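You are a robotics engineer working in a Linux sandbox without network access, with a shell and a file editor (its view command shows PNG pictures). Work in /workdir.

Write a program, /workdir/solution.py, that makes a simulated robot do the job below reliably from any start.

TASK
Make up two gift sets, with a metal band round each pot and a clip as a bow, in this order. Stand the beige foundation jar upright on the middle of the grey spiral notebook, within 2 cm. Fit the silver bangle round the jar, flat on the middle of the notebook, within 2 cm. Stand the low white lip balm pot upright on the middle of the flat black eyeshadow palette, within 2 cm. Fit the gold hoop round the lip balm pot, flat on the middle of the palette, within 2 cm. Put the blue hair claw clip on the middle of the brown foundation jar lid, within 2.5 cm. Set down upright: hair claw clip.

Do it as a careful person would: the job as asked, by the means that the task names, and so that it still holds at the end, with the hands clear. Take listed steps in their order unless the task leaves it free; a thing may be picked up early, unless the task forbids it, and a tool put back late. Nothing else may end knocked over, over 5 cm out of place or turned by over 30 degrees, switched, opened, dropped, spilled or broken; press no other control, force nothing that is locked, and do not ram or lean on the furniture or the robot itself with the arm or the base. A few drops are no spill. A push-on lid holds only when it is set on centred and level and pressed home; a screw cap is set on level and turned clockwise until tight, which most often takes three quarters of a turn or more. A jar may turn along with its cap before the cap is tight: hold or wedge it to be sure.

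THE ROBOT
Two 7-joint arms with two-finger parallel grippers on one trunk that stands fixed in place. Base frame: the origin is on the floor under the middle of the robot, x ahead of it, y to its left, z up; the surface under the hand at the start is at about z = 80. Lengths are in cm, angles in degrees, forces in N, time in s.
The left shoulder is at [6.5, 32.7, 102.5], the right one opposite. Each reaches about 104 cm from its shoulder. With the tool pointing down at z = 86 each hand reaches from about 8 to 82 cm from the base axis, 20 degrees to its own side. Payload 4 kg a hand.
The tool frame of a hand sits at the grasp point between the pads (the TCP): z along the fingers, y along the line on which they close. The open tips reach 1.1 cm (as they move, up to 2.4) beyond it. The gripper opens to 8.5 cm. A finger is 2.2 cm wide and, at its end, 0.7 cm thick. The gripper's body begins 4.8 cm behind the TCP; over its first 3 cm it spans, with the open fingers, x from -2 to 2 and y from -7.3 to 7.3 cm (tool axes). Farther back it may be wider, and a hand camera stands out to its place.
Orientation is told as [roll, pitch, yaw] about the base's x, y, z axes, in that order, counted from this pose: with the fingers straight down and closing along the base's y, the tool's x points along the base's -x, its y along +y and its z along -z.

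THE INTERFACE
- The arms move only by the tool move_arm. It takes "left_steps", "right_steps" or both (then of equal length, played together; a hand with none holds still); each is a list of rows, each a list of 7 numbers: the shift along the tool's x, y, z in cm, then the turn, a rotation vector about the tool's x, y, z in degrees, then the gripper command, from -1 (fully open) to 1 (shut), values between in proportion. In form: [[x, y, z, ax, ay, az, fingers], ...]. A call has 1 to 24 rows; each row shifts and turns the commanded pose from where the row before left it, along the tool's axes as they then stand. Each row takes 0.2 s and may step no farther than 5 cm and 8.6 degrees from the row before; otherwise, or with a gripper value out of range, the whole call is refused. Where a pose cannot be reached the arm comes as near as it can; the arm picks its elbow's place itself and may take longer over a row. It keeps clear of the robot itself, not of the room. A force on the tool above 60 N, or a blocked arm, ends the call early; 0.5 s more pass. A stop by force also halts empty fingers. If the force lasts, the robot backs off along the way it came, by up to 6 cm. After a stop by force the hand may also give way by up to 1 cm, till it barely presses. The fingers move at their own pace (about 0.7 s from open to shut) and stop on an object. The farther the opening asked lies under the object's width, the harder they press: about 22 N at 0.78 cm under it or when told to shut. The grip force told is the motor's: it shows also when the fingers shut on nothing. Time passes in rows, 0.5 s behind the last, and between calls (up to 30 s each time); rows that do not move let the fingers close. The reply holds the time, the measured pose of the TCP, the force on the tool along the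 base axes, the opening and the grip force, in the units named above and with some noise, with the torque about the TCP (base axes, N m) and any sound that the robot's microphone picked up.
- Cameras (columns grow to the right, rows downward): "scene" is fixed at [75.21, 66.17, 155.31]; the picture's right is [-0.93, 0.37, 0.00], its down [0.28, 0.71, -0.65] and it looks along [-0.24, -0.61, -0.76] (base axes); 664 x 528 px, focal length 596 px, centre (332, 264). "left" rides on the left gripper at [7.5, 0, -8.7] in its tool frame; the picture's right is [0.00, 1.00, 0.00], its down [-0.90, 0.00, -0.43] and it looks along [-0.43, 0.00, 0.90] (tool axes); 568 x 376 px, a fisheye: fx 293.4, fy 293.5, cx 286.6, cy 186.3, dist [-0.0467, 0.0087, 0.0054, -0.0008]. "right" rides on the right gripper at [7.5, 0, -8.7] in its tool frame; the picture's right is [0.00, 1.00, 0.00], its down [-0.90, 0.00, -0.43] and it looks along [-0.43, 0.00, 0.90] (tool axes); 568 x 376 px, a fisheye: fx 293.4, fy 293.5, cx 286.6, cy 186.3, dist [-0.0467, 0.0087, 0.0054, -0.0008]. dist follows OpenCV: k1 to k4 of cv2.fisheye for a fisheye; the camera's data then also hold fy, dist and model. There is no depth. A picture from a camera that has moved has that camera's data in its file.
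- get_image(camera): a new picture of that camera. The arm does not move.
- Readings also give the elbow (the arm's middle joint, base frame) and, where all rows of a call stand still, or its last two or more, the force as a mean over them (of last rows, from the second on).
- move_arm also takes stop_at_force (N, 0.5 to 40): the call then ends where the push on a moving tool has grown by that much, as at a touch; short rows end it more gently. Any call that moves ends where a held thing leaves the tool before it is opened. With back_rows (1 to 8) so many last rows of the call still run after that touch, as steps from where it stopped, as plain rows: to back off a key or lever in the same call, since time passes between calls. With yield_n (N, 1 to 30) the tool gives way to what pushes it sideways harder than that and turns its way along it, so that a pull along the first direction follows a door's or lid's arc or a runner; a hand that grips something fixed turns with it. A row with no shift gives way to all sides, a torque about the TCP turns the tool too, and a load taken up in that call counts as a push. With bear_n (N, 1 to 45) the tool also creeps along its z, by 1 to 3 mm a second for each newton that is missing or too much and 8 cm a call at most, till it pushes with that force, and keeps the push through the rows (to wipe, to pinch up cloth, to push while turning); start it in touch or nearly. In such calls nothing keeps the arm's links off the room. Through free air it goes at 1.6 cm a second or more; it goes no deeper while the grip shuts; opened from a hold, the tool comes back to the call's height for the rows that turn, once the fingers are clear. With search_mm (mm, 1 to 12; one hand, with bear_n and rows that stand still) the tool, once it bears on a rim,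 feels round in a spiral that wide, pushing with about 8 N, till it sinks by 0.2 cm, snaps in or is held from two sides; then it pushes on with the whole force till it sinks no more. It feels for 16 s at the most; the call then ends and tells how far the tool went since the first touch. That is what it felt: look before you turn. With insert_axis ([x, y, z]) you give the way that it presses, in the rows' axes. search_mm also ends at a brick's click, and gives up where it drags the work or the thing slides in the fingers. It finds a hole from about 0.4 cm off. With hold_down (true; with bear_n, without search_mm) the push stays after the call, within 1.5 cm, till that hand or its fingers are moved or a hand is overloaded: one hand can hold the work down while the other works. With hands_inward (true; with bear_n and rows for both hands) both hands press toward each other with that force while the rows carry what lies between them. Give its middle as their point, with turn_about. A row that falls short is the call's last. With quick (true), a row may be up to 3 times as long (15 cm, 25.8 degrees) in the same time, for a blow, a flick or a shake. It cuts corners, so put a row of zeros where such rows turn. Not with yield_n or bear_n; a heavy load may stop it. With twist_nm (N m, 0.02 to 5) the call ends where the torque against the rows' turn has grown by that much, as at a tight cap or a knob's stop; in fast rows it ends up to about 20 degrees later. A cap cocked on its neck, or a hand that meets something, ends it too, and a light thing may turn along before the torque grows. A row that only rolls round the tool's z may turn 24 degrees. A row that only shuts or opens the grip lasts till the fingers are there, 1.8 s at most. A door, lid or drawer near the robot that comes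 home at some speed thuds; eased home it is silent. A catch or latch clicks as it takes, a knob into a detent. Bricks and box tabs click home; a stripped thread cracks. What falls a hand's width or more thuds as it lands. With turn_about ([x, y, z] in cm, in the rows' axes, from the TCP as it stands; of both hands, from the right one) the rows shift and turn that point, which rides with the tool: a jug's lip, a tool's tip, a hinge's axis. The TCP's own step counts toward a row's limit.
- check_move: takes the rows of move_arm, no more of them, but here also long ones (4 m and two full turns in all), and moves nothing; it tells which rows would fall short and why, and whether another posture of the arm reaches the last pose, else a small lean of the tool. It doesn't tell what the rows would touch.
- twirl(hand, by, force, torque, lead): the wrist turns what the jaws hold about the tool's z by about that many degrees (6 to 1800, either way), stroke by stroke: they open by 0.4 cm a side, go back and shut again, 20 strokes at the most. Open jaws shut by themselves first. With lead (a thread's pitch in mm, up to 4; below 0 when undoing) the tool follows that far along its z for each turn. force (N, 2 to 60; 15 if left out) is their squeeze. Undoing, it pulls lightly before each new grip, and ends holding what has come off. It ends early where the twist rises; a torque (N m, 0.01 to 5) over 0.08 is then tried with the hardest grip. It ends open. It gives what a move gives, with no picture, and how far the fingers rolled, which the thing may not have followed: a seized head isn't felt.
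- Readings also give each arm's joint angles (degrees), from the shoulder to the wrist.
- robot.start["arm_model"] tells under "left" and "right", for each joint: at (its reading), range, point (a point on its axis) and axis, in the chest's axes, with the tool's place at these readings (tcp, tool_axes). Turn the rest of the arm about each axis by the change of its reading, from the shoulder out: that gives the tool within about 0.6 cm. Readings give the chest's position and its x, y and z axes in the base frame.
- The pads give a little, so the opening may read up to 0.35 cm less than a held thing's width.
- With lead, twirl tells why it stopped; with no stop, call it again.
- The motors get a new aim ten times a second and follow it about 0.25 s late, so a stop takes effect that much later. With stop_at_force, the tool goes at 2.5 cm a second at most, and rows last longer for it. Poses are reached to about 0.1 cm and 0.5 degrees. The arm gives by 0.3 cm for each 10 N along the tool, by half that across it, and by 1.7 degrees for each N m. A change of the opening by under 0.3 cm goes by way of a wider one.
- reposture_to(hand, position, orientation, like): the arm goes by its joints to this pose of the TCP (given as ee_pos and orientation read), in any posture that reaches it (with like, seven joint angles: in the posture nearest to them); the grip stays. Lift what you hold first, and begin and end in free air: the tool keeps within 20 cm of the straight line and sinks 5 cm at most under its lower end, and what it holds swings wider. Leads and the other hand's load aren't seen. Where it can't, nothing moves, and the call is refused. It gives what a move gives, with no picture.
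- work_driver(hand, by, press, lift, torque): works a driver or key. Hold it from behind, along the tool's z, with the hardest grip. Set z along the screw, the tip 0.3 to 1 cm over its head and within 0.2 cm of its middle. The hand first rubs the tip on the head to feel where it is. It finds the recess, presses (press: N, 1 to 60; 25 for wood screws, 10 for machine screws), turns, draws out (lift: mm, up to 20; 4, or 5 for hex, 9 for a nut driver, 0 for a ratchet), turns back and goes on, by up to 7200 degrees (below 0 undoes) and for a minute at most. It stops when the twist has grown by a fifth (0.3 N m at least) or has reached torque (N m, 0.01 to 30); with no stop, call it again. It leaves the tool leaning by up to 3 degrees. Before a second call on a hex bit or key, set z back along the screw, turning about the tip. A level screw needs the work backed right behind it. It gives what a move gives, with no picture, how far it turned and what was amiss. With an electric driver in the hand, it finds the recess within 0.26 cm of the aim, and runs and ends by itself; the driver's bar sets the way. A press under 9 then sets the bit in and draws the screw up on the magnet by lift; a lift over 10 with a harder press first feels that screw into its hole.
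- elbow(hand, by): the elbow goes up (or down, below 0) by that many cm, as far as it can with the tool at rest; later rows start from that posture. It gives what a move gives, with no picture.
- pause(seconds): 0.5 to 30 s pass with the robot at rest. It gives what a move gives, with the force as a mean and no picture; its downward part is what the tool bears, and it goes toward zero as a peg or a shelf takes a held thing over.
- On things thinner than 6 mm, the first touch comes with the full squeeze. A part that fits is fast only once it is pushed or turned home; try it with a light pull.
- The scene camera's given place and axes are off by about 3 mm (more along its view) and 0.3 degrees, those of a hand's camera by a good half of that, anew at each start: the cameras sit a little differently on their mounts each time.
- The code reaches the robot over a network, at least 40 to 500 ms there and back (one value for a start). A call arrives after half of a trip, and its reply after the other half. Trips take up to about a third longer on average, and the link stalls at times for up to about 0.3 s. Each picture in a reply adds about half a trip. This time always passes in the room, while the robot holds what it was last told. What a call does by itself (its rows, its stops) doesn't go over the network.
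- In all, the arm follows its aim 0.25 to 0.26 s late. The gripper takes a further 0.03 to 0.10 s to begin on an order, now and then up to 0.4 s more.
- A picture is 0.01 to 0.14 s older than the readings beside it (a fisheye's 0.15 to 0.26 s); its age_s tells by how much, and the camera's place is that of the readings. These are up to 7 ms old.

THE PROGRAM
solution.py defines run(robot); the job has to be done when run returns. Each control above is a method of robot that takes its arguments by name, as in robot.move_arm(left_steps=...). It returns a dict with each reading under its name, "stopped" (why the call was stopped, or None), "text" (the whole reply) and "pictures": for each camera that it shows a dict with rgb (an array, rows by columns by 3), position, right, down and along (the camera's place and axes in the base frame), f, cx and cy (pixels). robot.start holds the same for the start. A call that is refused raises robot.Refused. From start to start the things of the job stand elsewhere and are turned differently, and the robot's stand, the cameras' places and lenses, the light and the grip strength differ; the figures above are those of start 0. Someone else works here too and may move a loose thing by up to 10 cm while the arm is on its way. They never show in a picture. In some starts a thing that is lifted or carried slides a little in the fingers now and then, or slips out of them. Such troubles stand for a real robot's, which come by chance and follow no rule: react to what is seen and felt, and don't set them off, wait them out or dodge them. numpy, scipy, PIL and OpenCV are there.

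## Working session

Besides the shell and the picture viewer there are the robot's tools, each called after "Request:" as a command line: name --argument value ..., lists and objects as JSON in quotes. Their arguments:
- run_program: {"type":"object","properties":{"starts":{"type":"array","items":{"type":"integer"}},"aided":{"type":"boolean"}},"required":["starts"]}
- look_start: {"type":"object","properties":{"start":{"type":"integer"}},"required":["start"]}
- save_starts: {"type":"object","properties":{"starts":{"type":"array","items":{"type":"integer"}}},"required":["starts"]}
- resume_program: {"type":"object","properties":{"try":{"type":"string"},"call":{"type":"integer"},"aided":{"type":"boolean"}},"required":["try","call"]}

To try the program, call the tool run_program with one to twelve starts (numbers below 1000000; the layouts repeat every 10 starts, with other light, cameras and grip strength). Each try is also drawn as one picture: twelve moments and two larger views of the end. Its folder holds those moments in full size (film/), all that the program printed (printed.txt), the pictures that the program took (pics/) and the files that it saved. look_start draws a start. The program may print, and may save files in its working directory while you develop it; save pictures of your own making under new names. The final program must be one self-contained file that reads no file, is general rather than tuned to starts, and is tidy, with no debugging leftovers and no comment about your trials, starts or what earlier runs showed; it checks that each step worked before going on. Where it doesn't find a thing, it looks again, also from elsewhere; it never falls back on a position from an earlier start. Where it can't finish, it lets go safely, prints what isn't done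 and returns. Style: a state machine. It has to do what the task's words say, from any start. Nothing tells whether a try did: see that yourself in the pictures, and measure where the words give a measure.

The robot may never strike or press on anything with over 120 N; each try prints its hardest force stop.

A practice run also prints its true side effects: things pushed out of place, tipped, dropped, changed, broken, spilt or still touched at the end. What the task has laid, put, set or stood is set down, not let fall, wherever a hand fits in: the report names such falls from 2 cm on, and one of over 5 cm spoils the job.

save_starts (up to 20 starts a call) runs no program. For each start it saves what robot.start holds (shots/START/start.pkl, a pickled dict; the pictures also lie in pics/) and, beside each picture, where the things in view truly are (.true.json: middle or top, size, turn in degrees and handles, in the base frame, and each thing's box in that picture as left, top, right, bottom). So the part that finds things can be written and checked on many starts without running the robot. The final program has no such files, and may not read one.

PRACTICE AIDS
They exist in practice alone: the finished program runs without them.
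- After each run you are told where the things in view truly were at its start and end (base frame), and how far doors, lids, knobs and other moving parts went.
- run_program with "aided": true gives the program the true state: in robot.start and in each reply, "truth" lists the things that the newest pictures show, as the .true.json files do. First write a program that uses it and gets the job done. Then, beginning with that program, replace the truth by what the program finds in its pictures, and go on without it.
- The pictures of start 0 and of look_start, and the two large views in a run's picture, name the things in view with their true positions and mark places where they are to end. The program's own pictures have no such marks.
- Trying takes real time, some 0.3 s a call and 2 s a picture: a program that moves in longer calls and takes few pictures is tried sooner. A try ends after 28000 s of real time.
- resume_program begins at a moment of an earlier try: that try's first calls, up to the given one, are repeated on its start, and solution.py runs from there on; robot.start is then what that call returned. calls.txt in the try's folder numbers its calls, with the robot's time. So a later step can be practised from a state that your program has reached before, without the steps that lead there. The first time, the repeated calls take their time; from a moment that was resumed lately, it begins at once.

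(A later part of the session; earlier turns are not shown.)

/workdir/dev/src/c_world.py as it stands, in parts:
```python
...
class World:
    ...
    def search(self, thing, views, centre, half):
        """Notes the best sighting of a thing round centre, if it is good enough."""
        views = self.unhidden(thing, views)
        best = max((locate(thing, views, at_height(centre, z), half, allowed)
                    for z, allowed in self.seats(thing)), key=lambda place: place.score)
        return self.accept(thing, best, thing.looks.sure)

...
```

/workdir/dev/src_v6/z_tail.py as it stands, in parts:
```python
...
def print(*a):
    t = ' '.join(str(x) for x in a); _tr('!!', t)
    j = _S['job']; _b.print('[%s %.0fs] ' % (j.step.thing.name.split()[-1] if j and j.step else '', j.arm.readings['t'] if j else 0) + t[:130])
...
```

Request:
run_program --starts '[110,111,112,113,114,115,116,117,118,119]' --aided false

```text
start 110: the program ran to its end; ended at 395 s after 184 calls; force stops 0; side effects: none; picture: runs/023_start110/film.png
truly, at the start (base frame, cm): foundation jar middle [73.5, 33.9, 82.8], turned -120.0 degrees; spiral notebook middle [48.5, -1.7, 80.7], turned -135.0 degrees; bangle middle [63.3, 7.4, 80.2], turned -65.0 degrees; lip balm pot middle [71.6, 29.3, 81.1], turned -125.0 degrees; eyeshadow palette middle [54.9, 15.9, 80.4], turned 67.0 degrees; hoop earring middle [72.7, 2.1, 80.2], turned -64.0 degrees; hair claw clip middle [66.6, 16.6, 81.6], turned -125.0 degrees; foundation jar lid middle [73.5, 33.9, 84.7], turned -120.0 degrees; notebook cover middle [49.2, -1.8, 81.0], turned to -0.0 degrees (shut 0.0, open 180.0); perfume bottle cap middle [67.2, 24.4, 85.9], turned -120.0 degrees; eyeshadow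 palette lid middle [55.0, 15.9, 81.3], turned to -0.0 degrees (shut 0.0, open 120.0); perfume bottle middle [67.2, 24.4, 83.1], turned -120.0 degrees; hair cream tube middle [75.7, 24.4, 96.7], turned -117.0 degrees; lip balm pot lid middle [71.6, 29.3, 82.1], turned -125.0 degrees; hair claw clip middle [68.9, 20.0, 81.2], turned -147.0 degrees; hair claw jaw middle [67.6, 15.8, 81.4], turned to -0.0 degrees (shut 0.0, open 50.0)
truly, at the end (base frame, cm): foundation jar middle [49.1, -1.6, 83.9], turned -103.0 degrees; spiral notebook middle [48.5, -1.7, 80.7], turned -135.0 degrees; bangle middle [49.0, -1.6, 81.3], turned -64.0 degrees; lip balm pot middle [55.1, 16.1, 82.6], turned -124.0 degrees; eyeshadow palette middle [54.9, 15.9, 80.4], turned 67.0 degrees; hoop earring middle [55.1, 16.3, 81.7], turned -67.0 degrees; hair claw clip middle [49.0, -0.9, 88.7], turned 172.0 degrees; foundation jar lid middle [49.1, -1.6, 85.8], turned -103.0 degrees; lip balm pot lid middle [55.1, 16.1, 83.6], turned -124.0 degrees; eyeshadow palette lid middle [55.0, 15.9, 81.3], turned to -0.0 degrees (shut 0.0, open 120.0); perfume bottle cap middle [67.2, 24.4, 85.9], turned -120.0 degrees; perfume bottle middle [67.2, 24.4, 83.1], turned -120.0 degrees; hair cream tube middle [75.7, 24.4, 96.7], turned -117.0 degrees; hair claw jaw middle [48.8, -2.2, 88.5], turned to -0.0 degrees (shut 0.0, open 50.0); hair claw clip middle [68.9, 20.0, 81.2], turned -147.0 degrees; hair claw jaw middle [69.4, 19.1, 80.9], turned to -0.0 degrees (shut 0.0, open 50.0)
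truly, parts that move: notebook cover turns from 0 (shut) to 180 (open) degrees: -0 at the start, -0 to -0 on the way, -0 at the end; eyeshadow palette lid turns from 0 (shut) to 120 (open) degrees: -0 at the start, -0 to -0 on the way, -0 at the end; hair claw jaw turns from 0 (shut) to 50 (open) degrees: -0 at the start, -0 to -0 on the way, -0 at the end; hair claw jaw turns from 0 (shut) to 50 (open) degrees: -0 at the start, -0 to -0 on the way, -0 at the end; hair claw jaw turns from 0 (shut) to 50 (open) degrees: -0 at the start, -0 to -0 on the way, -0 at the end; hair claw jaw turns from 0 (shut) to 50 (open) degrees: -0 at the start, -0 to -0 on the way, -0 at the end; hair claw jaw turns from 0 (shut) to 50 (open) degrees: -0 at the start, -0 to -0 on the way, -0 at the end; trinket box lid turns from 0 (shut) to 110 (open) degrees: 21.8 at the start, 21.8 to 21.8 on the way, 21.8 at the end
[hoop 250s] Setback in APPROACH: the hoop is no longer where it was
[clip 395s] Both gift sets are made up.

start 111: the program ran to its end; ended at 331 s after 165 calls; force stops 0; side effects: none; picture: runs/023_start111/film.png
truly, at the start (base frame, cm): foundation jar middle [77.0, 37.4, 82.8], turned -120.0 degrees; spiral notebook middle [54.4, 1.8, 80.7], turned -139.0 degrees; bangle middle [82.3, 0.7, 80.2], turned 25.0 degrees; lip balm pot middle [75.1, 32.8, 81.1], turned -125.0 degrees; eyeshadow palette middle [59.0, 21.6, 80.4], turned -135.0 degrees; hoop earring middle [74.8, 9.9, 80.2], turned -29.0 degrees; hair claw clip middle [70.1, 20.2, 81.6], turned -125.0 degrees; foundation jar lid middle [77.0, 37.4, 84.7], turned -120.0 degrees; notebook cover middle [55.1, 1.6, 81.0], turned to -0.0 degrees (shut 0.0, open 180.0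); eyeshadow palette lid middle [59.0, 21.6, 81.3], turned to -0.0 degrees (shut 0.0, open 120.0)
truly, at the end (base frame, cm): foundation jar middle [55.2, 1.4, 83.9], turned -162.0 degrees; spiral notebook middle [54.4, 1.8, 80.7], turned -139.0 degrees; bangle middle [55.2, 1.4, 81.3], turned 12.0 degrees; lip balm pot middle [58.9, 21.3, 82.6], turned -128.0 degrees; eyeshadow palette middle [59.0, 21.6, 80.4], turned -135.0 degrees; hoop earring middle [58.8, 21.4, 81.7], turned -32.0 degrees; hair claw clip middle [54.7, 2.1, 88.7], turned 178.0 degrees; foundation jar lid middle [55.2, 1.4, 85.8], turned -162.0 degrees; lip balm pot lid middle [58.9, 21.3, 83.6], turned -128.0 degrees; eyeshadow palette lid middle [59.0, 21.6, 81.3], turned to -0.0 degrees (shut 0.0, open 120.0); perfume bottle cap middle [70.7, 28.0, 85.9], turned -120.0 degrees; hair claw jaw middle [54.6, 0.8, 88.5], turned to -0.0 degrees (shut 0.0, open 50.0); perfume bottle middle [70.7, 28.0, 83.1], turned -120.0 degrees; hair cream tube middle [79.2, 27.9, 96.7], turned -117.0 degrees; hair claw clip middle [72.4, 23.6, 81.2], turned -147.0 degrees; notebook cover middle [55.1, 1.6, 81.0], turned to -0.0 degrees (shut 0.0, open 180.0)
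truly, parts that move: notebook cover turns from 0 (shut) to 180 (open) degrees: -0 at the start, -0 to -0 on the way, -0 at the end; eyeshadow palette lid turns from 0 (shut) to 120 (open) degrees: -0 at the start, -0 to -0 on the way, -0 at the end; hair claw jaw turns from 0 (shut) to 50 (open) degrees: -0 at the start, -0 to -0 on the way, -0 at the end; hair claw jaw turns from 0 (shut) to 50 (open) degrees: -0 at the start, -0 to -0 on the way, -0 at the end; hair claw jaw turns from 0 (shut) to 50 (open) degrees: -0 at the start, -0 to -0 on the way, -0 at the end; hair claw jaw turns from 0 (shut) to 50 (open) degrees: -0 at the start, -0 to -0 on the way, -0 at the end; hair claw jaw turns from 0 (shut) to 50 (open) degrees: -0 at the start, -0 to -0 on the way, -0 at the end; trinket box lid turns from 0 (shut) to 110 (open) degrees: 21.8 at the start, 21.8 to 21.8 on the way, 21.8 at the end
[clip 331s] Both gift sets are made up.

start 112: the program ran to its end; ended at 313 s after 163 calls; force stops 0; side effects: none; picture: runs/023_start112/film.png
truly, at the start (base frame, cm): foundation jar middle [77.0, 30.3, 82.8], turned -120.0 degrees; spiral notebook middle [52.0, -5.2, 80.7], turned -135.0 degrees; bangle middle [71.0, 3.4, 80.2], turned 124.0 degrees; lip balm pot middle [75.1, 25.7, 81.1], turned -125.0 degrees; eyeshadow palette middle [57.6, 9.8, 80.4], turned -46.0 degrees; hoop earring middle [80.5, -0.9, 80.2], turned 22.0 degrees; hair claw clip middle [70.1, 13.1, 81.6], turned -125.0 degrees; foundation jar lid middle [77.0, 30.3, 84.7], turned -120.0 degrees; notebook cover middle [52.7, -5.3, 81.0], turned to -0.0 degrees (shut 0.0, open 180.0); eyeshadow palette lid middle [57.6, 9.8, 81.3], turned to -0.0 degrees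 (shut 0.0, open 120.0); hair claw jaw middle [71.1, 12.3, 81.4], turned to -0.0 degrees (shut 0.0, open 50.0)
truly, at the end (base frame, cm): foundation jar middle [53.2, -5.2, 83.9], turned -104.0 degrees; spiral notebook middle [52.0, -5.2, 80.7], turned -135.0 degrees; bangle middle [53.2, -5.3, 81.3], turned 126.0 degrees; lip balm pot middle [57.8, 9.7, 82.6], turned -124.0 degrees; eyeshadow palette middle [57.6, 9.8, 80.4], turned -46.0 degrees; hoop earring middle [57.7, 9.6, 81.7], turned 56.0 degrees; hair claw clip middle [53.2, -4.4, 88.7], turned 172.0 degrees; foundation jar lid middle [53.2, -5.2, 85.8], turned -104.0 degrees; lip balm pot lid middle [57.8, 9.7, 83.6], turned -124.0 degrees; eyeshadow palette lid middle [57.6, 9.8, 81.3], turned to -0.0 degrees (shut 0.0, open 120.0); perfume bottle cap middle [70.7, 20.9, 85.9], turned -120.0 degrees; hair claw jaw middle [53.0, -5.7, 88.5], turned to -0.0 degrees (shut 0.0, open 50.0); perfume bottle middle [70.7, 20.9, 83.1], turned -120.0 degrees; hair cream tube middle [79.2, 20.8, 96.7], turned -117.0 degrees; hair claw clip middle [72.4, 16.5, 81.2], turned -147.0 degrees; notebook cover middle [52.7, -5.3, 81.0], turned to -0.0 degrees (shut 0.0, open 180.0)
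truly, parts that move: notebook cover turns from 0 (shut) to 180 (open) degrees: -0 at the start, -0 to -0 on the way, -0 at the end; eyeshadow palette lid turns from 0 (shut) to 120 (open) degrees: -0 at the start, -0 to -0 on the way, -0 at the end; hair claw jaw turns from 0 (shut) to 50 (open) degrees: -0 at the start, -0 to -0 on the way, -0 at the end; hair claw jaw turns from 0 (shut) to 50 (open) degrees: -0 at the start, -0 to -0 on the way, -0 at the end; hair claw jaw turns from 0 (shut) to 50 (open) degrees: -0 at the start, -0 to -0 on the way, -0 at the end; hair claw jaw turns from 0 (shut) to 50 (open) degrees: -0 at the start, -0 to -0 on the way, -0 at the end; trinket box lid turns from 0 (shut) to 110 (open) degrees: 21.8 at the start, 21.8 to 21.8 on the way, 21.8 at the end; hair cream tube flip lid turns from 0 (shut) to 150 (open) degrees: -0 at the start, -0 to -0 on the way, -0 at the end
[clip 313s] Both gift sets are made up.

start 113: the program ran to its end; ended at 297 s after 168 calls; force stops 0; side effects: none; picture: runs/023_start113/film.png
truly, at the start (base frame, cm): foundation jar middle [73.5, 33.9, 82.8], turned -120.0 degrees; spiral notebook middle [54.3, -7.5, 80.7], turned 48.0 degrees; bangle middle [60.5, 8.9, 80.2], turned 22.0 degrees; lip balm pot middle [71.6, 29.3, 81.1], turned -125.0 degrees; eyeshadow palette middle [55.5, 18.0, 80.4], turned -135.0 degrees; hoop earring middle [74.5, -0.4, 80.2], turned 15.0 degrees; hair claw clip middle [66.5, 16.6, 81.6], turned -125.0 degrees; foundation jar lid middle [73.5, 33.9, 84.7], turned -120.0 degrees; notebook cover middle [53.6, -7.4, 81.0], turned to -0.0 degrees (shut 0.0, open 180.0); eyeshadow palette lid middle [55.5, 18.1, 81.3], turned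 to -0.0 degrees (shut 0.0, open 120.0); hair claw jaw middle [67.6, 15.9, 81.4], turned to -0.0 degrees (shut 0.0, open 50.0)
truly, at the end (base frame, cm): foundation jar middle [53.1, -7.4, 83.9], turned -165.0 degrees; spiral notebook middle [54.3, -7.5, 80.7], turned 48.0 degrees; bangle middle [53.1, -7.5, 81.3], turned 20.0 degrees; lip balm pot middle [55.6, 18.0, 82.6], turned -127.0 degrees; eyeshadow palette middle [55.5, 18.0, 80.4], turned -135.0 degrees; hoop earring middle [55.3, 18.0, 81.7], turned -6.0 degrees; hair claw clip middle [53.0, -6.8, 88.7], turned 164.0 degrees; foundation jar lid middle [53.1, -7.4, 85.8], turned -165.0 degrees; lip balm pot lid middle [55.6, 18.0, 83.6], turned -127.0 degrees; eyeshadow palette lid middle [55.5, 18.1, 81.3], turned to -0.0 degrees (shut 0.0, open 120.0); perfume bottle cap middle [67.2, 24.4, 85.9], turned -120.0 degrees; perfume bottle middle [67.2, 24.4, 83.1], turned -120.0 degrees; hair cream tube middle [75.7, 24.4, 96.7], turned -117.0 degrees; hair claw jaw middle [52.6, -8.1, 88.5], turned to -0.0 degrees (shut 0.0, open 50.0); hair claw clip middle [68.9, 20.1, 81.2], turned -147.0 degrees; hair claw jaw middle [69.4, 19.2, 80.9], turned to -0.0 degrees (shut 0.0, open 50.0)
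truly, parts that move: notebook cover turns from 0 (shut) to 180 (open) degrees: -0 at the start, -0 to -0 on the way, -0 at the end; eyeshadow palette lid turns from 0 (shut) to 120 (open) degrees: -0 at the start, -0 to -0 on the way, -0 at the end; hair claw jaw turns from 0 (shut) to 50 (open) degrees: -0 at the start, -0 to -0 on the way, -0 at the end; hair claw jaw turns from 0 (shut) to 50 (open) degrees: -0 at the start, -0 to -0 on the way, -0 at the end; hair claw jaw turns from 0 (shut) to 50 (open) degrees: -0 at the start, -0 to -0 on the way, -0 at the end; hair claw jaw turns from 0 (shut) to 50 (open) degrees: -0 at the start, -0 to -0 on the way, -0 at the end; hair claw jaw turns from 0 (shut) to 50 (open) degrees: -0 at the start, -0 to -0 on the way, -0 at the end; trinket box lid turns from 0 (shut) to 110 (open) degrees: 21.8 at the start, 21.8 to 21.8 on the way, 21.8 at the end
[clip 297s] Both gift sets are made up.

start 114: the program ran to its end; ended at 363 s after 194 calls; force stops 0; side effects: none; picture: runs/023_start114/film.png
truly, at the start (base frame, cm): foundation jar middle [77.0, 30.3, 82.8], turned -120.0 degrees; spiral notebook middle [61.4, -14.3, 80.7], turned 132.0 degrees; bangle middle [65.8, 5.0, 80.2], turned -135.0 degrees; lip balm pot middle [75.1, 25.7, 81.1], turned -125.0 degrees; eyeshadow palette middle [61.1, 13.4, 80.4], turned -139.0 degrees; hoop earring middle [78.7, -1.8, 80.2], turned -32.0 degrees; hair claw clip middle [70.1, 13.1, 81.6], turned -125.0 degrees; foundation jar lid middle [77.0, 30.3, 84.7], turned -120.0 degrees; notebook cover middle [61.2, -15.0, 81.0], turned to -0.0 degrees (shut 0.0, open 180.0); eyeshadow palette lid middle [61.1, 13.5, 81.3], turned to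 -0.0 degrees (shut 0.0, open 120.0); hair claw jaw middle [71.1, 12.3, 81.4], turned to -0.0 degrees (shut 0.0, open 50.0)
truly, at the end (base frame, cm): foundation jar middle [60.8, -15.4, 83.9], turned -123.0 degrees; spiral notebook middle [61.4, -14.3, 80.7], turned 132.0 degrees; bangle middle [60.8, -15.4, 81.3], turned -152.0 degrees; lip balm pot middle [61.1, 13.7, 82.6], turned -126.0 degrees; eyeshadow palette middle [61.1, 13.4, 80.4], turned -139.0 degrees; hoop earring middle [61.1, 13.8, 81.7], turned -6.0 degrees; hair claw clip middle [60.9, -14.8, 88.7], turned 159.0 degrees; foundation jar lid middle [60.8, -15.4, 85.8], turned -123.0 degrees; lip balm pot lid middle [61.1, 13.7, 83.6], turned -126.0 degrees; eyeshadow palette lid middle [61.1, 13.5, 81.3], turned to -0.0 degrees (shut 0.0, open 120.0); perfume bottle cap middle [70.7, 20.9, 85.9], turned -120.0 degrees; perfume bottle middle [70.7, 20.9, 83.1], turned -120.0 degrees; hair claw jaw middle [60.4, -15.9, 88.5], turned to -0.0 degrees (shut 0.0, open 50.0); hair cream tube middle [79.2, 20.8, 96.7], turned -117.0 degrees; hair claw clip middle [72.4, 16.5, 81.2], turned -147.0 degrees; hair claw jaw middle [73.0, 15.6, 80.9], turned to -0.0 degrees (shut 0.0, open 50.0)
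truly, parts that move: notebook cover turns from 0 (shut) to 180 (open) degrees: -0 at the start, -0 to -0 on the way, -0 at the end; eyeshadow palette lid turns from 0 (shut) to 120 (open) degrees: -0 at the start, -0 to -0 on the way, -0 at the end; hair claw jaw turns from 0 (shut) to 50 (open) degrees: -0 at the start, -0 to -0 on the way, -0 at the end; hair claw jaw turns from 0 (shut) to 50 (open) degrees: -0 at the start, -0 to -0 on the way, -0 at the end; hair claw jaw turns from 0 (shut) to 50 (open) degrees: -0 at the start, -0 to -0 on the way, -0 at the end; hair claw jaw turns from 0 (shut) to 50 (open) degrees: -0 at the start, -0 to -0 on the way, -0 at the end; hair claw jaw turns from 0 (shut) to 50 (open) degrees: -0 at the start, -0 to -0 on the way, -0 at the end; trinket box lid turns from 0 (shut) to 110 (open) degrees: 21.8 at the start, 21.8 to 21.8 on the way, 21.8 at the end
[clip 363s] Both gift sets are made up.

start 115: the program ran to its end; ended at 343 s after 170 calls; force stops 0; side effects: none; picture: runs/023_start115/film.png
truly, at the start (base frame, cm): foundation jar middle [73.5, 33.9, 82.8], turned -120.0 degrees; spiral notebook middle [48.5, -1.7, 80.7], turned -135.0 degrees; bangle middle [60.6, 7.4, 80.2], turned 61.0 degrees; lip balm pot middle [71.6, 29.3, 81.1], turned -125.0 degrees; eyeshadow palette middle [55.5, 18.0, 80.4], turned -135.0 degrees; hoop earring middle [74.6, -4.9, 80.2], turned -166.0 degrees; hair claw clip middle [66.5, 16.6, 81.6], turned -125.0 degrees; foundation jar lid middle [73.5, 33.9, 84.7], turned -120.0 degrees; notebook cover middle [49.2, -1.8, 81.0], turned to -0.0 degrees (shut 0.0, open 180.0); eyeshadow palette lid middle [55.5, 18.1, 81.3], turned to -0.0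 degrees (shut 0.0, open 120.0); perfume bottle cap middle [67.2, 24.4, 85.9], turned -120.0 degrees; hair cream tube middle [75.7, 24.4, 96.7], turned -117.0 degrees; perfume bottle middle [67.2, 24.4, 83.1], turned -120.0 degrees; lip balm pot lid middle [71.6, 29.3, 82.1], turned -125.0 degrees; hair claw clip middle [68.9, 20.1, 81.2], turned -147.0 degrees; hair claw jaw middle [67.6, 15.9, 81.4], turned to -0.0 degrees (shut 0.0, open 50.0)
truly, at the end (base frame, cm): foundation jar middle [49.0, -1.5, 83.9], turned -103.0 degrees; spiral notebook middle [48.5, -1.7, 80.7], turned -135.0 degrees; bangle middle [49.0, -1.5, 81.3], turned 66.0 degrees; lip balm pot middle [55.9, 18.3, 82.6], turned -126.0 degrees; eyeshadow palette middle [55.5, 18.0, 80.4], turned -135.0 degrees; hoop earring middle [55.9, 18.2, 81.7], turned 170.0 degrees; hair claw clip middle [49.0, -0.6, 88.7], turned 167.0 degrees; foundation jar lid middle [49.0, -1.5, 85.8], turned -103.0 degrees; lip balm pot lid middle [55.9, 18.3, 83.6], turned -126.0 degrees; eyeshadow palette lid middle [55.5, 18.1, 81.3], turned to -0.0 degrees (shut 0.0, open 120.0); perfume bottle cap middle [67.2, 24.4, 85.9], turned -120.0 degrees; perfume bottle middle [67.2, 24.4, 83.1], turned -120.0 degrees; hair cream tube middle [75.7, 24.4, 96.7], turned -117.0 degrees; hair claw jaw middle [48.7, -1.9, 88.5], turned to -0.0 degrees (shut 0.0, open 50.0); hair claw clip middle [68.9, 20.1, 81.2], turned -147.0 degrees; hair claw jaw middle [69.4, 19.2, 80.9], turned to -0.0 degrees (shut 0.0, open 50.0)
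truly, parts that move: notebook cover turns from 0 (shut) to 180 (open) degrees: -0 at the start, -0 to -0 on the way, -0 at the end; eyeshadow palette lid turns from 0 (shut) to 120 (open) degrees: -0 at the start, -0 to -0 on the way, -0 at the end; hair claw jaw turns from 0 (shut) to 50 (open) degrees: -0 at the start, -0 to -0 on the way, -0 at the end; hair claw jaw turns from 0 (shut) to 50 (open) degrees: -0 at the start, -0 to -0 on the way, -0 at the end; hair claw jaw turns from 0 (shut) to 50 (open) degrees: -0 at the start, -0 to -0 on the way, -0 at the end; hair claw jaw turns from 0 (shut) to 50 (open) degrees: -0 at the start, -0 to -0 on the way, -0 at the end; trinket box lid turns from 0 (shut) to 110 (open) degrees: 21.8 at the start, 21.8 to 21.8 on the way, 21.8 at the end; hair claw jaw turns from 0 (shut) to 50 (open) degrees: -0 at the start, -0 to -0 on the way, -0 at the end
[clip 343s] Both gift sets are made up.

start 116: the program ran to its end; ended at 309 s after 171 calls; force stops 0; side effects: none; picture: runs/023_start116/film.png
truly, at the start (base frame, cm): foundation jar middle [69.9, 37.4, 82.8], turned -120.0 degrees; spiral notebook middle [54.1, -8.6, 80.7], turned 50.0 degrees; bangle middle [64.3, 10.0, 80.2], turned -8.0 degrees; lip balm pot middle [68.0, 32.8, 81.1], turned -125.0 degrees; eyeshadow palette middle [51.8, 18.7, 80.4], turned -49.0 degrees; hoop earring middle [74.5, 0.6, 80.2], turned 141.0 degrees; hair claw clip middle [63.0, 20.1, 81.6], turned -125.0 degrees; foundation jar lid middle [69.9, 37.4, 84.7], turned -120.0 degrees; perfume bottle cap middle [63.6, 28.0, 85.9], turned -120.0 degrees; notebook cover middle [53.3, -8.5, 81.0], turned to -0.0 degrees (shut 0.0, open 180.0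); hair cream tube middle [72.1, 27.9, 96.7], turned -117.0 degrees; perfume bottle middle [63.6, 28.0, 83.1], turned -120.0 degrees; lip balm pot lid middle [68.0, 32.8, 82.1], turned -125.0 degrees; eyeshadow palette lid middle [51.7, 18.7, 81.3], turned to -0.0 degrees (shut 0.0, open 120.0); hair claw clip middle [65.4, 23.6, 81.2], turned -147.0 degrees; lipstick cap middle [70.3, 22.5, 85.0], turned -115.0 degrees
truly, at the end (base frame, cm): foundation jar middle [53.0, -8.8, 83.9], turned -166.0 degrees; spiral notebook middle [54.1, -8.6, 80.7], turned 50.0 degrees; bangle middle [53.3, -9.0, 81.3], turned -6.0 degrees; lip balm pot middle [51.7, 18.3, 82.6], turned -122.0 degrees; eyeshadow palette middle [51.8, 18.7, 80.4], turned -49.0 degrees; hoop earring middle [51.5, 18.3, 81.7], turned 106.0 degrees; hair claw clip middle [53.2, -8.3, 88.7], turned 158.0 degrees; foundation jar lid middle [53.0, -8.8, 85.8], turned -166.0 degrees; lip balm pot lid middle [51.7, 18.3, 83.6], turned -122.0 degrees; eyeshadow palette lid middle [51.7, 18.7, 81.3], turned to -0.0 degrees (shut 0.0, open 120.0); perfume bottle cap middle [63.7, 27.9, 85.9], turned -119.0 degrees; hair cream tube middle [72.1, 27.9, 96.7], turned -117.0 degrees; perfume bottle middle [63.7, 27.9, 83.1], turned -119.0 degrees; hair claw clip middle [65.4, 23.6, 81.2], turned -147.0 degrees; hair claw jaw middle [52.7, -9.4, 88.5], turned to -0.0 degrees (shut 0.0, open 50.0); hair claw jaw middle [65.9, 22.7, 80.9], turned to -0.0 degrees (shut 0.0, open 50.0)
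truly, parts that move: notebook cover turns from 0 (shut) to 180 (open) degrees: -0 at the start, -0 to -0 on the way, -0 at the end; eyeshadow palette lid turns from 0 (shut) to 120 (open) degrees: -0 at the start, -0 to -0 on the way, -0 at the end; hair claw jaw turns from 0 (shut) to 50 (open) degrees: -0 at the start, -0 to -0 on the way, -0 at the end; hair claw jaw turns from 0 (shut) to 50 (open) degrees: -0 at the start, -0 to -0 on the way, -0 at the end; hair claw jaw turns from 0 (shut) to 50 (open) degrees: -0 at the start, -0 to -0 on the way, -0 at the end; hair claw jaw turns from 0 (shut) to 50 (open) degrees: -0 at the start, -0 to -0 on the way, -0 at the end; hair claw jaw turns from 0 (shut) to 50 (open) degrees: -0 at the start, -0 to -0 on the way, -0 at the end; trinket box lid turns from 0 (shut) to 110 (open) degrees: 21.8 at the start, 21.8 to 21.8 on the way, 21.8 at the end
[clip 309s] Both gift sets are made up.

start 117: the program ran to its end; ended at 298 s after 167 calls; force stops 0; side effects: none; picture: runs/023_start117/film.png
truly, at the start (base frame, cm): foundation jar middle [77.0, 37.4, 82.8], turned -120.0 degrees; spiral notebook middle [52.0, 1.9, 80.7], turned -135.0 degrees; bangle middle [76.9, -2.6, 80.2], turned 167.0 degrees; lip balm pot middle [75.1, 32.8, 81.1], turned -125.0 degrees; eyeshadow palette middle [59.3, 19.8, 80.4], turned 35.0 degrees; hoop earring middle [66.5, 12.5, 80.2], turned 96.0 degrees; hair claw clip middle [70.1, 20.2, 81.6], turned -125.0 degrees; foundation jar lid middle [77.0, 37.4, 84.7], turned -120.0 degrees; eyeshadow palette lid middle [59.3, 19.8, 81.3], turned to -0.0 degrees (shut 0.0, open 120.0); perfume bottle cap middle [70.7, 28.0, 85.9], turned -120.0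 degrees; perfume bottle middle [70.7, 28.0, 83.1], turned -120.0 degrees; hair cream tube middle [79.2, 27.9, 96.7], turned -117.0 degrees; lip balm pot lid middle [75.1, 32.8, 82.1], turned -125.0 degrees; notebook cover middle [52.7, 1.7, 81.0], turned to -0.0 degrees (shut 0.0, open 180.0); hair claw clip middle [72.4, 23.6, 81.2], turned -147.0 degrees; hair claw jaw middle [71.1, 19.4, 81.4], turned to -0.0 degrees (shut 0.0, open 50.0)
truly, at the end (base frame, cm): foundation jar middle [52.6, 1.7, 83.9], turned -174.0 degrees; spiral notebook middle [52.0, 1.9, 80.7], turned -135.0 degrees; bangle middle [52.7, 1.7, 81.3], turned 157.0 degrees; lip balm pot middle [59.1, 19.8, 82.6], turned -124.0 degrees; eyeshadow palette middle [59.3, 19.8, 80.4], turned 35.0 degrees; hoop earring middle [58.9, 19.5, 81.7], turned 96.0 degrees; hair claw clip middle [52.5, 2.2, 88.7], turned 172.0 degrees; foundation jar lid middle [52.6, 1.7, 85.8], turned -174.0 degrees; lip balm pot lid middle [59.1, 19.8, 83.6], turned -124.0 degrees; eyeshadow palette lid middle [59.3, 19.8, 81.3], turned to -0.0 degrees (shut 0.0, open 120.0); perfume bottle cap middle [70.7, 28.0, 85.9], turned -120.0 degrees; hair claw jaw middle [52.2, 1.0, 88.5], turned to -0.0 degrees (shut 0.0, open 50.0); perfume bottle middle [70.7, 28.0, 83.1], turned -120.0 degrees; hair cream tube middle [79.2, 27.9, 96.7], turned -117.0 degrees; notebook cover middle [52.7, 1.7, 81.0], turned to -0.0 degrees (shut 0.0, open 180.0); hair claw clip middle [72.4, 23.6, 81.2], turned -147.0 degrees
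truly, parts that move: eyeshadow palette lid turns from 0 (shut) to 120 (open) degrees: -0 at the start, -0 to -0 on the way, -0 at the end; notebook cover turns from 0 (shut) to 180 (open) degrees: -0 at the start, -0 to -0 on the way, -0 at the end; hair claw jaw turns from 0 (shut) to 50 (open) degrees: -0 at the start, -0 to -0 on the way, -0 at the end; hair claw jaw turns from 0 (shut) to 50 (open) degrees: -0 at the start, -0 to -0 on the way, -0 at the end; hair claw jaw turns from 0 (shut) to 50 (open) degrees: -0 at the start, -0 to -0 on the way, -0 at the end; hair claw jaw turns from 0 (shut) to 50 (open) degrees: -0 at the start, -0 to -0 on the way, -0 at the end; hair claw jaw turns from 0 (shut) to 50 (open) degrees: -0 at the start, -0 to -0 on the way, -0 at the end; trinket box lid turns from 0 (shut) to 110 (open) degrees: 21.8 at the start, 21.8 to 21.8 on the way, 21.8 at the end
[clip 298s] Both gift sets are made up.

start 118: the program ran to its end; ended at 357 s after 190 calls; force stops 0; side effects: none; picture: runs/023_start118/film.png
truly, at the start (base frame, cm): foundation jar middle [73.5, 33.9, 82.8], turned -120.0 degrees; spiral notebook middle [48.5, -1.7, 80.7], turned -135.0 degrees; bangle middle [69.7, -7.1, 80.2], turned -26.0 degrees; lip balm pot middle [71.6, 29.3, 81.1], turned -125.0 degrees; eyeshadow palette middle [55.5, 18.0, 80.4], turned -135.0 degrees; hoop earring middle [77.3, -0.8, 80.2], turned -175.0 degrees; hair claw clip middle [66.6, 16.6, 81.6], turned -125.0 degrees; foundation jar lid middle [73.5, 33.9, 84.7], turned -120.0 degrees; notebook cover middle [49.2, -1.8, 81.0], turned to -0.0 degrees (shut 0.0, open 180.0); eyeshadow palette lid middle [55.5, 18.0, 81.3], turned to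 -0.0 degrees (shut 0.0, open 120.0); perfume bottle cap middle [67.2, 24.4, 85.9], turned -120.0 degrees; hair cream tube middle [75.7, 24.4, 96.7], turned -117.0 degrees; perfume bottle middle [67.2, 24.4, 83.1], turned -120.0 degrees; lip balm pot lid middle [71.6, 29.3, 82.1], turned -125.0 degrees; hair claw clip middle [68.9, 20.0, 81.2], turned -147.0 degrees; hair claw jaw middle [67.6, 15.8, 81.4], turned to -0.0 degrees (shut 0.0, open 50.0)
truly, at the end (base frame, cm): foundation jar middle [49.1, -2.2, 83.9], turned -169.0 degrees; spiral notebook middle [48.5, -1.7, 80.7], turned -135.0 degrees; bangle middle [49.1, -2.2, 81.3], turned -22.0 degrees; lip balm pot middle [55.6, 17.9, 82.6], turned -126.0 degrees; eyeshadow palette middle [55.5, 18.0, 80.4], turned -135.0 degrees; hoop earring middle [55.4, 18.0, 81.7], turned -141.0 degrees; hair claw clip middle [49.3, -1.4, 88.7], turned 166.0 degrees; foundation jar lid middle [49.1, -2.2, 85.8], turned -169.0 degrees; lip balm pot lid middle [55.6, 17.9, 83.6], turned -126.0 degrees; eyeshadow palette lid middle [55.5, 18.0, 81.3], turned to -0.0 degrees (shut 0.0, open 120.0); perfume bottle cap middle [67.2, 24.4, 85.9], turned -120.0 degrees; perfume bottle middle [67.2, 24.4, 83.1], turned -120.0 degrees; hair cream tube middle [75.7, 24.4, 96.7], turned -117.0 degrees; hair claw jaw middle [48.9, -2.6, 88.5], turned to -0.0 degrees (shut 0.0, open 50.0); hair claw clip middle [68.9, 20.0, 81.2], turned -147.0 degrees; hair claw jaw middle [69.4, 19.1, 80.9], turned to -0.0 degrees (shut 0.0, open 50.0)
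truly, parts that move: notebook cover turns from 0 (shut) to 180 (open) degrees: -0 at the start, -0 to -0 on the way, -0 at the end; eyeshadow palette lid turns from 0 (shut) to 120 (open) degrees: -0 at the start, -0 to -0 on the way, -0 at the end; hair claw jaw turns from 0 (shut) to 50 (open) degrees: -0 at the start, -0 to -0 on the way, -0 at the end; hair claw jaw turns from 0 (shut) to 50 (open) degrees: -0 at the start, -0 to -0 on the way, -0 at the end; hair claw jaw turns from 0 (shut) to 50 (open) degrees: -0 at the start, -0 to -0 on the way, -0 at the end; hair claw jaw turns from 0 (shut) to 50 (open) degrees: -0 at the start, -0 to -0 on the way, -0 at the end; trinket box lid turns from 0 (shut) to 110 (open) degrees: 21.8 at the start, 21.8 to 21.8 on the way, 21.8 at the end; hair cream tube flip lid turns from 0 (shut) to 150 (open) degrees: -0 at the start, -0 to -0 on the way, -0 at the end
[bangle 134s] Setback in APPROACH: the bangle is no longer where it was
[clip 357s] Both gift sets are made up.

start 119: the program ran to its end; ended at 306 s after 164 calls; force stops 0; side effects: none; picture: runs/023_start119/film.png
truly, at the start (base frame, cm): foundation jar middle [73.5, 33.9, 82.8], turned -120.0 degrees; spiral notebook middle [56.8, -9.9, 80.7], turned 131.0 degrees; bangle middle [66.7, 5.4, 80.2], turned 53.0 degrees; lip balm pot middle [71.6, 29.3, 81.1], turned -125.0 degrees; eyeshadow palette middle [55.5, 18.0, 80.4], turned -135.0 degrees; hoop earring middle [75.6, -2.6, 80.2], turned 5.0 degrees; hair claw clip middle [66.6, 16.6, 81.6], turned -125.0 degrees; foundation jar lid middle [73.5, 33.9, 84.7], turned -120.0 degrees; perfume bottle cap middle [67.2, 24.4, 85.9], turned -120.0 degrees; perfume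 bottle middle [67.2, 24.4, 83.1], turned -120.0 degrees; hair cream tube middle [75.7, 24.4, 96.7], turned -117.0 degrees; eyeshadow palette lid middle [55.5, 18.0, 81.3], turned to -0.0 degrees (shut 0.0, open 120.0); lip balm pot lid middle [71.6, 29.3, 82.1], turned -125.0 degrees; notebook cover middle [56.6, -10.6, 81.0], turned to -0.0 degrees (shut 0.0, open 180.0); hair claw clip middle [68.9, 20.0, 81.2], turned -147.0 degrees; hair claw jaw middle [69.4, 19.1, 80.9], turned to -0.0 degrees (shut 0.0, open 50.0)
truly, at the end (base frame, cm): foundation jar middle [56.6, -10.7, 83.9], turned -161.0 degrees; spiral notebook middle [56.8, -9.9, 80.7], turned 131.0 degrees; bangle middle [56.5, -10.6, 81.3], turned 54.0 degrees; lip balm pot middle [55.6, 17.8, 82.6], turned -126.0 degrees; eyeshadow palette middle [55.5, 18.0, 80.4], turned -135.0 degrees; hoop earring middle [55.5, 18.0, 81.7], turned -12.0 degrees; hair claw clip middle [56.8, -10.1, 88.7], turned 164.0 degrees; foundation jar lid middle [56.6, -10.7, 85.8], turned -161.0 degrees; lip balm pot lid middle [55.6, 17.8, 83.6], turned -126.0 degrees; eyeshadow palette lid middle [55.5, 18.0, 81.3], turned to -0.0 degrees (shut 0.0, open 120.0); perfume bottle cap middle [67.2, 24.4, 85.9], turned -120.0 degrees; perfume bottle middle [67.2, 24.4, 83.1], turned -120.0 degrees; hair cream tube middle [75.7, 24.4, 96.7], turned -117.0 degrees; hair claw jaw middle [56.4, -11.4, 88.5], turned to -0.0 degrees (shut 0.0, open 50.0); hair claw clip middle [68.9, 20.0, 81.2], turned -147.0 degrees; hair claw jaw middle [69.4, 19.1, 80.9], turned to -0.0 degrees (shut 0.0, open 50.0)
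truly, parts that move: eyeshadow palette lid turns from 0 (shut) to 120 (open) degrees: -0 at the start, -0 to -0 on the way, -0 at the end; notebook cover turns from 0 (shut) to 180 (open) degrees: -0 at the start, -0 to -0 on the way, -0 at the end; hair claw jaw turns from 0 (shut) to 50 (open) degrees: -0 at the start, -0 to -0 on the way, -0 at the end; hair claw jaw turns from 0 (shut) to 50 (open) degrees: -0 at the start, -0 to -0 on the way, -0 at the end; hair claw jaw turns from 0 (shut) to 50 (open) degrees: -0 at the start, -0 to -0 on the way, -0 at the end; hair claw jaw turns from 0 (shut) to 50 (open) degrees: -0 at the start, -0 to -0 on the way, -0 at the end; hair claw jaw turns from 0 (shut) to 50 (open) degrees: -0 at the start, -0 to -0 on the way, -0 at the end; trinket box lid turns from 0 (shut) to 110 (open) degrees: 21.8 at the start, 21.8 to 21.8 on the way, 21.8 at the end
[clip 306s] Both gift sets are made up.
```

```bash
cd /workdir/dev; grep -n -E "grasp|== GRIP|== APPROACH|== CARRY" /workdir/runs/023_start116/trace.txt | cut -c1-150; python3 - <<'E'
import re,numpy as np
st=''
for l in open('/workdir/runs/023_start116/trace.txt'):
    if l.startswith('=='): st=l.strip()
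    m=re.search(r' F (\[.*?\])',l)
    if m and np.linalg.norm(eval(m[1]))>3: print(st[:30],re.sub(r' q \[.*?\]','',l.strip())[:170])
E
```

```text
35:== APPROACH foundation jar t 80.1 cpu 34
36:  grasp foundation jar [69.78, 37.39, 85.4] h-25 t32 cost 0.09 yaw 0
42:== GRIP foundation jar t 86.5 cpu 36
46:== CARRY foundation jar t 90.6 cpu 36
71:== APPROACH bangle t 126.9 cpu 47
72:  grasp bangle [64.44, 9.75, 81.08] h-25 t0 cost 0.02 yaw 350
77:== GRIP bangle t 132.4 cpu 48
81:== CARRY bangle t 136.6 cpu 48
110:== APPROACH lip balm pot t 173.2 cpu 56
111:  grasp lip balm pot [68.03, 33.26, 82.74] h-85 t38 cost 1.04 yaw 0
116:== GRIP lip balm pot t 179.4 cpu 58
120:== CARRY lip balm pot t 183.5 cpu 58
145:== APPROACH hoop t 214.8 cpu 64
146:  grasp hoop [74.41, 0.46, 81.9] h-25 t30 cost 0.69 yaw 140
151:== GRIP hoop t 219.9 cpu 65
155:== CARRY hoop t 224.0 cpu 65
167:== CARRY hoop t 237.2 cpu 67
196:== APPROACH hair claw clip t 262.7 cpu 73
197:  grasp hair claw clip [63.47, 19.22, 82.9] h54 t15 cost 0.27 yaw 54
203:== GRIP hair claw clip t 272.5 cpu 74
207:== CARRY hair claw clip t 276.8 cpu 74
== GRIP bangle t 132.4 cpu 48 mv 1  t 136.6 [64.63, 9.95, 81.58] h-23 t0 err [0.1, -0.06, 0.48] F [-1.0, 0.0, 6.8] w 7.21 43.5
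== GRIP hoop t 219.9 cpu 65 mv 1  t 224.0 [74.38, 0.46, 82.24] h-23 t30 err [-0.03, -0.1, 0.34] F [-1.5, 0.2, 3.8] w 5.81 43.6
```

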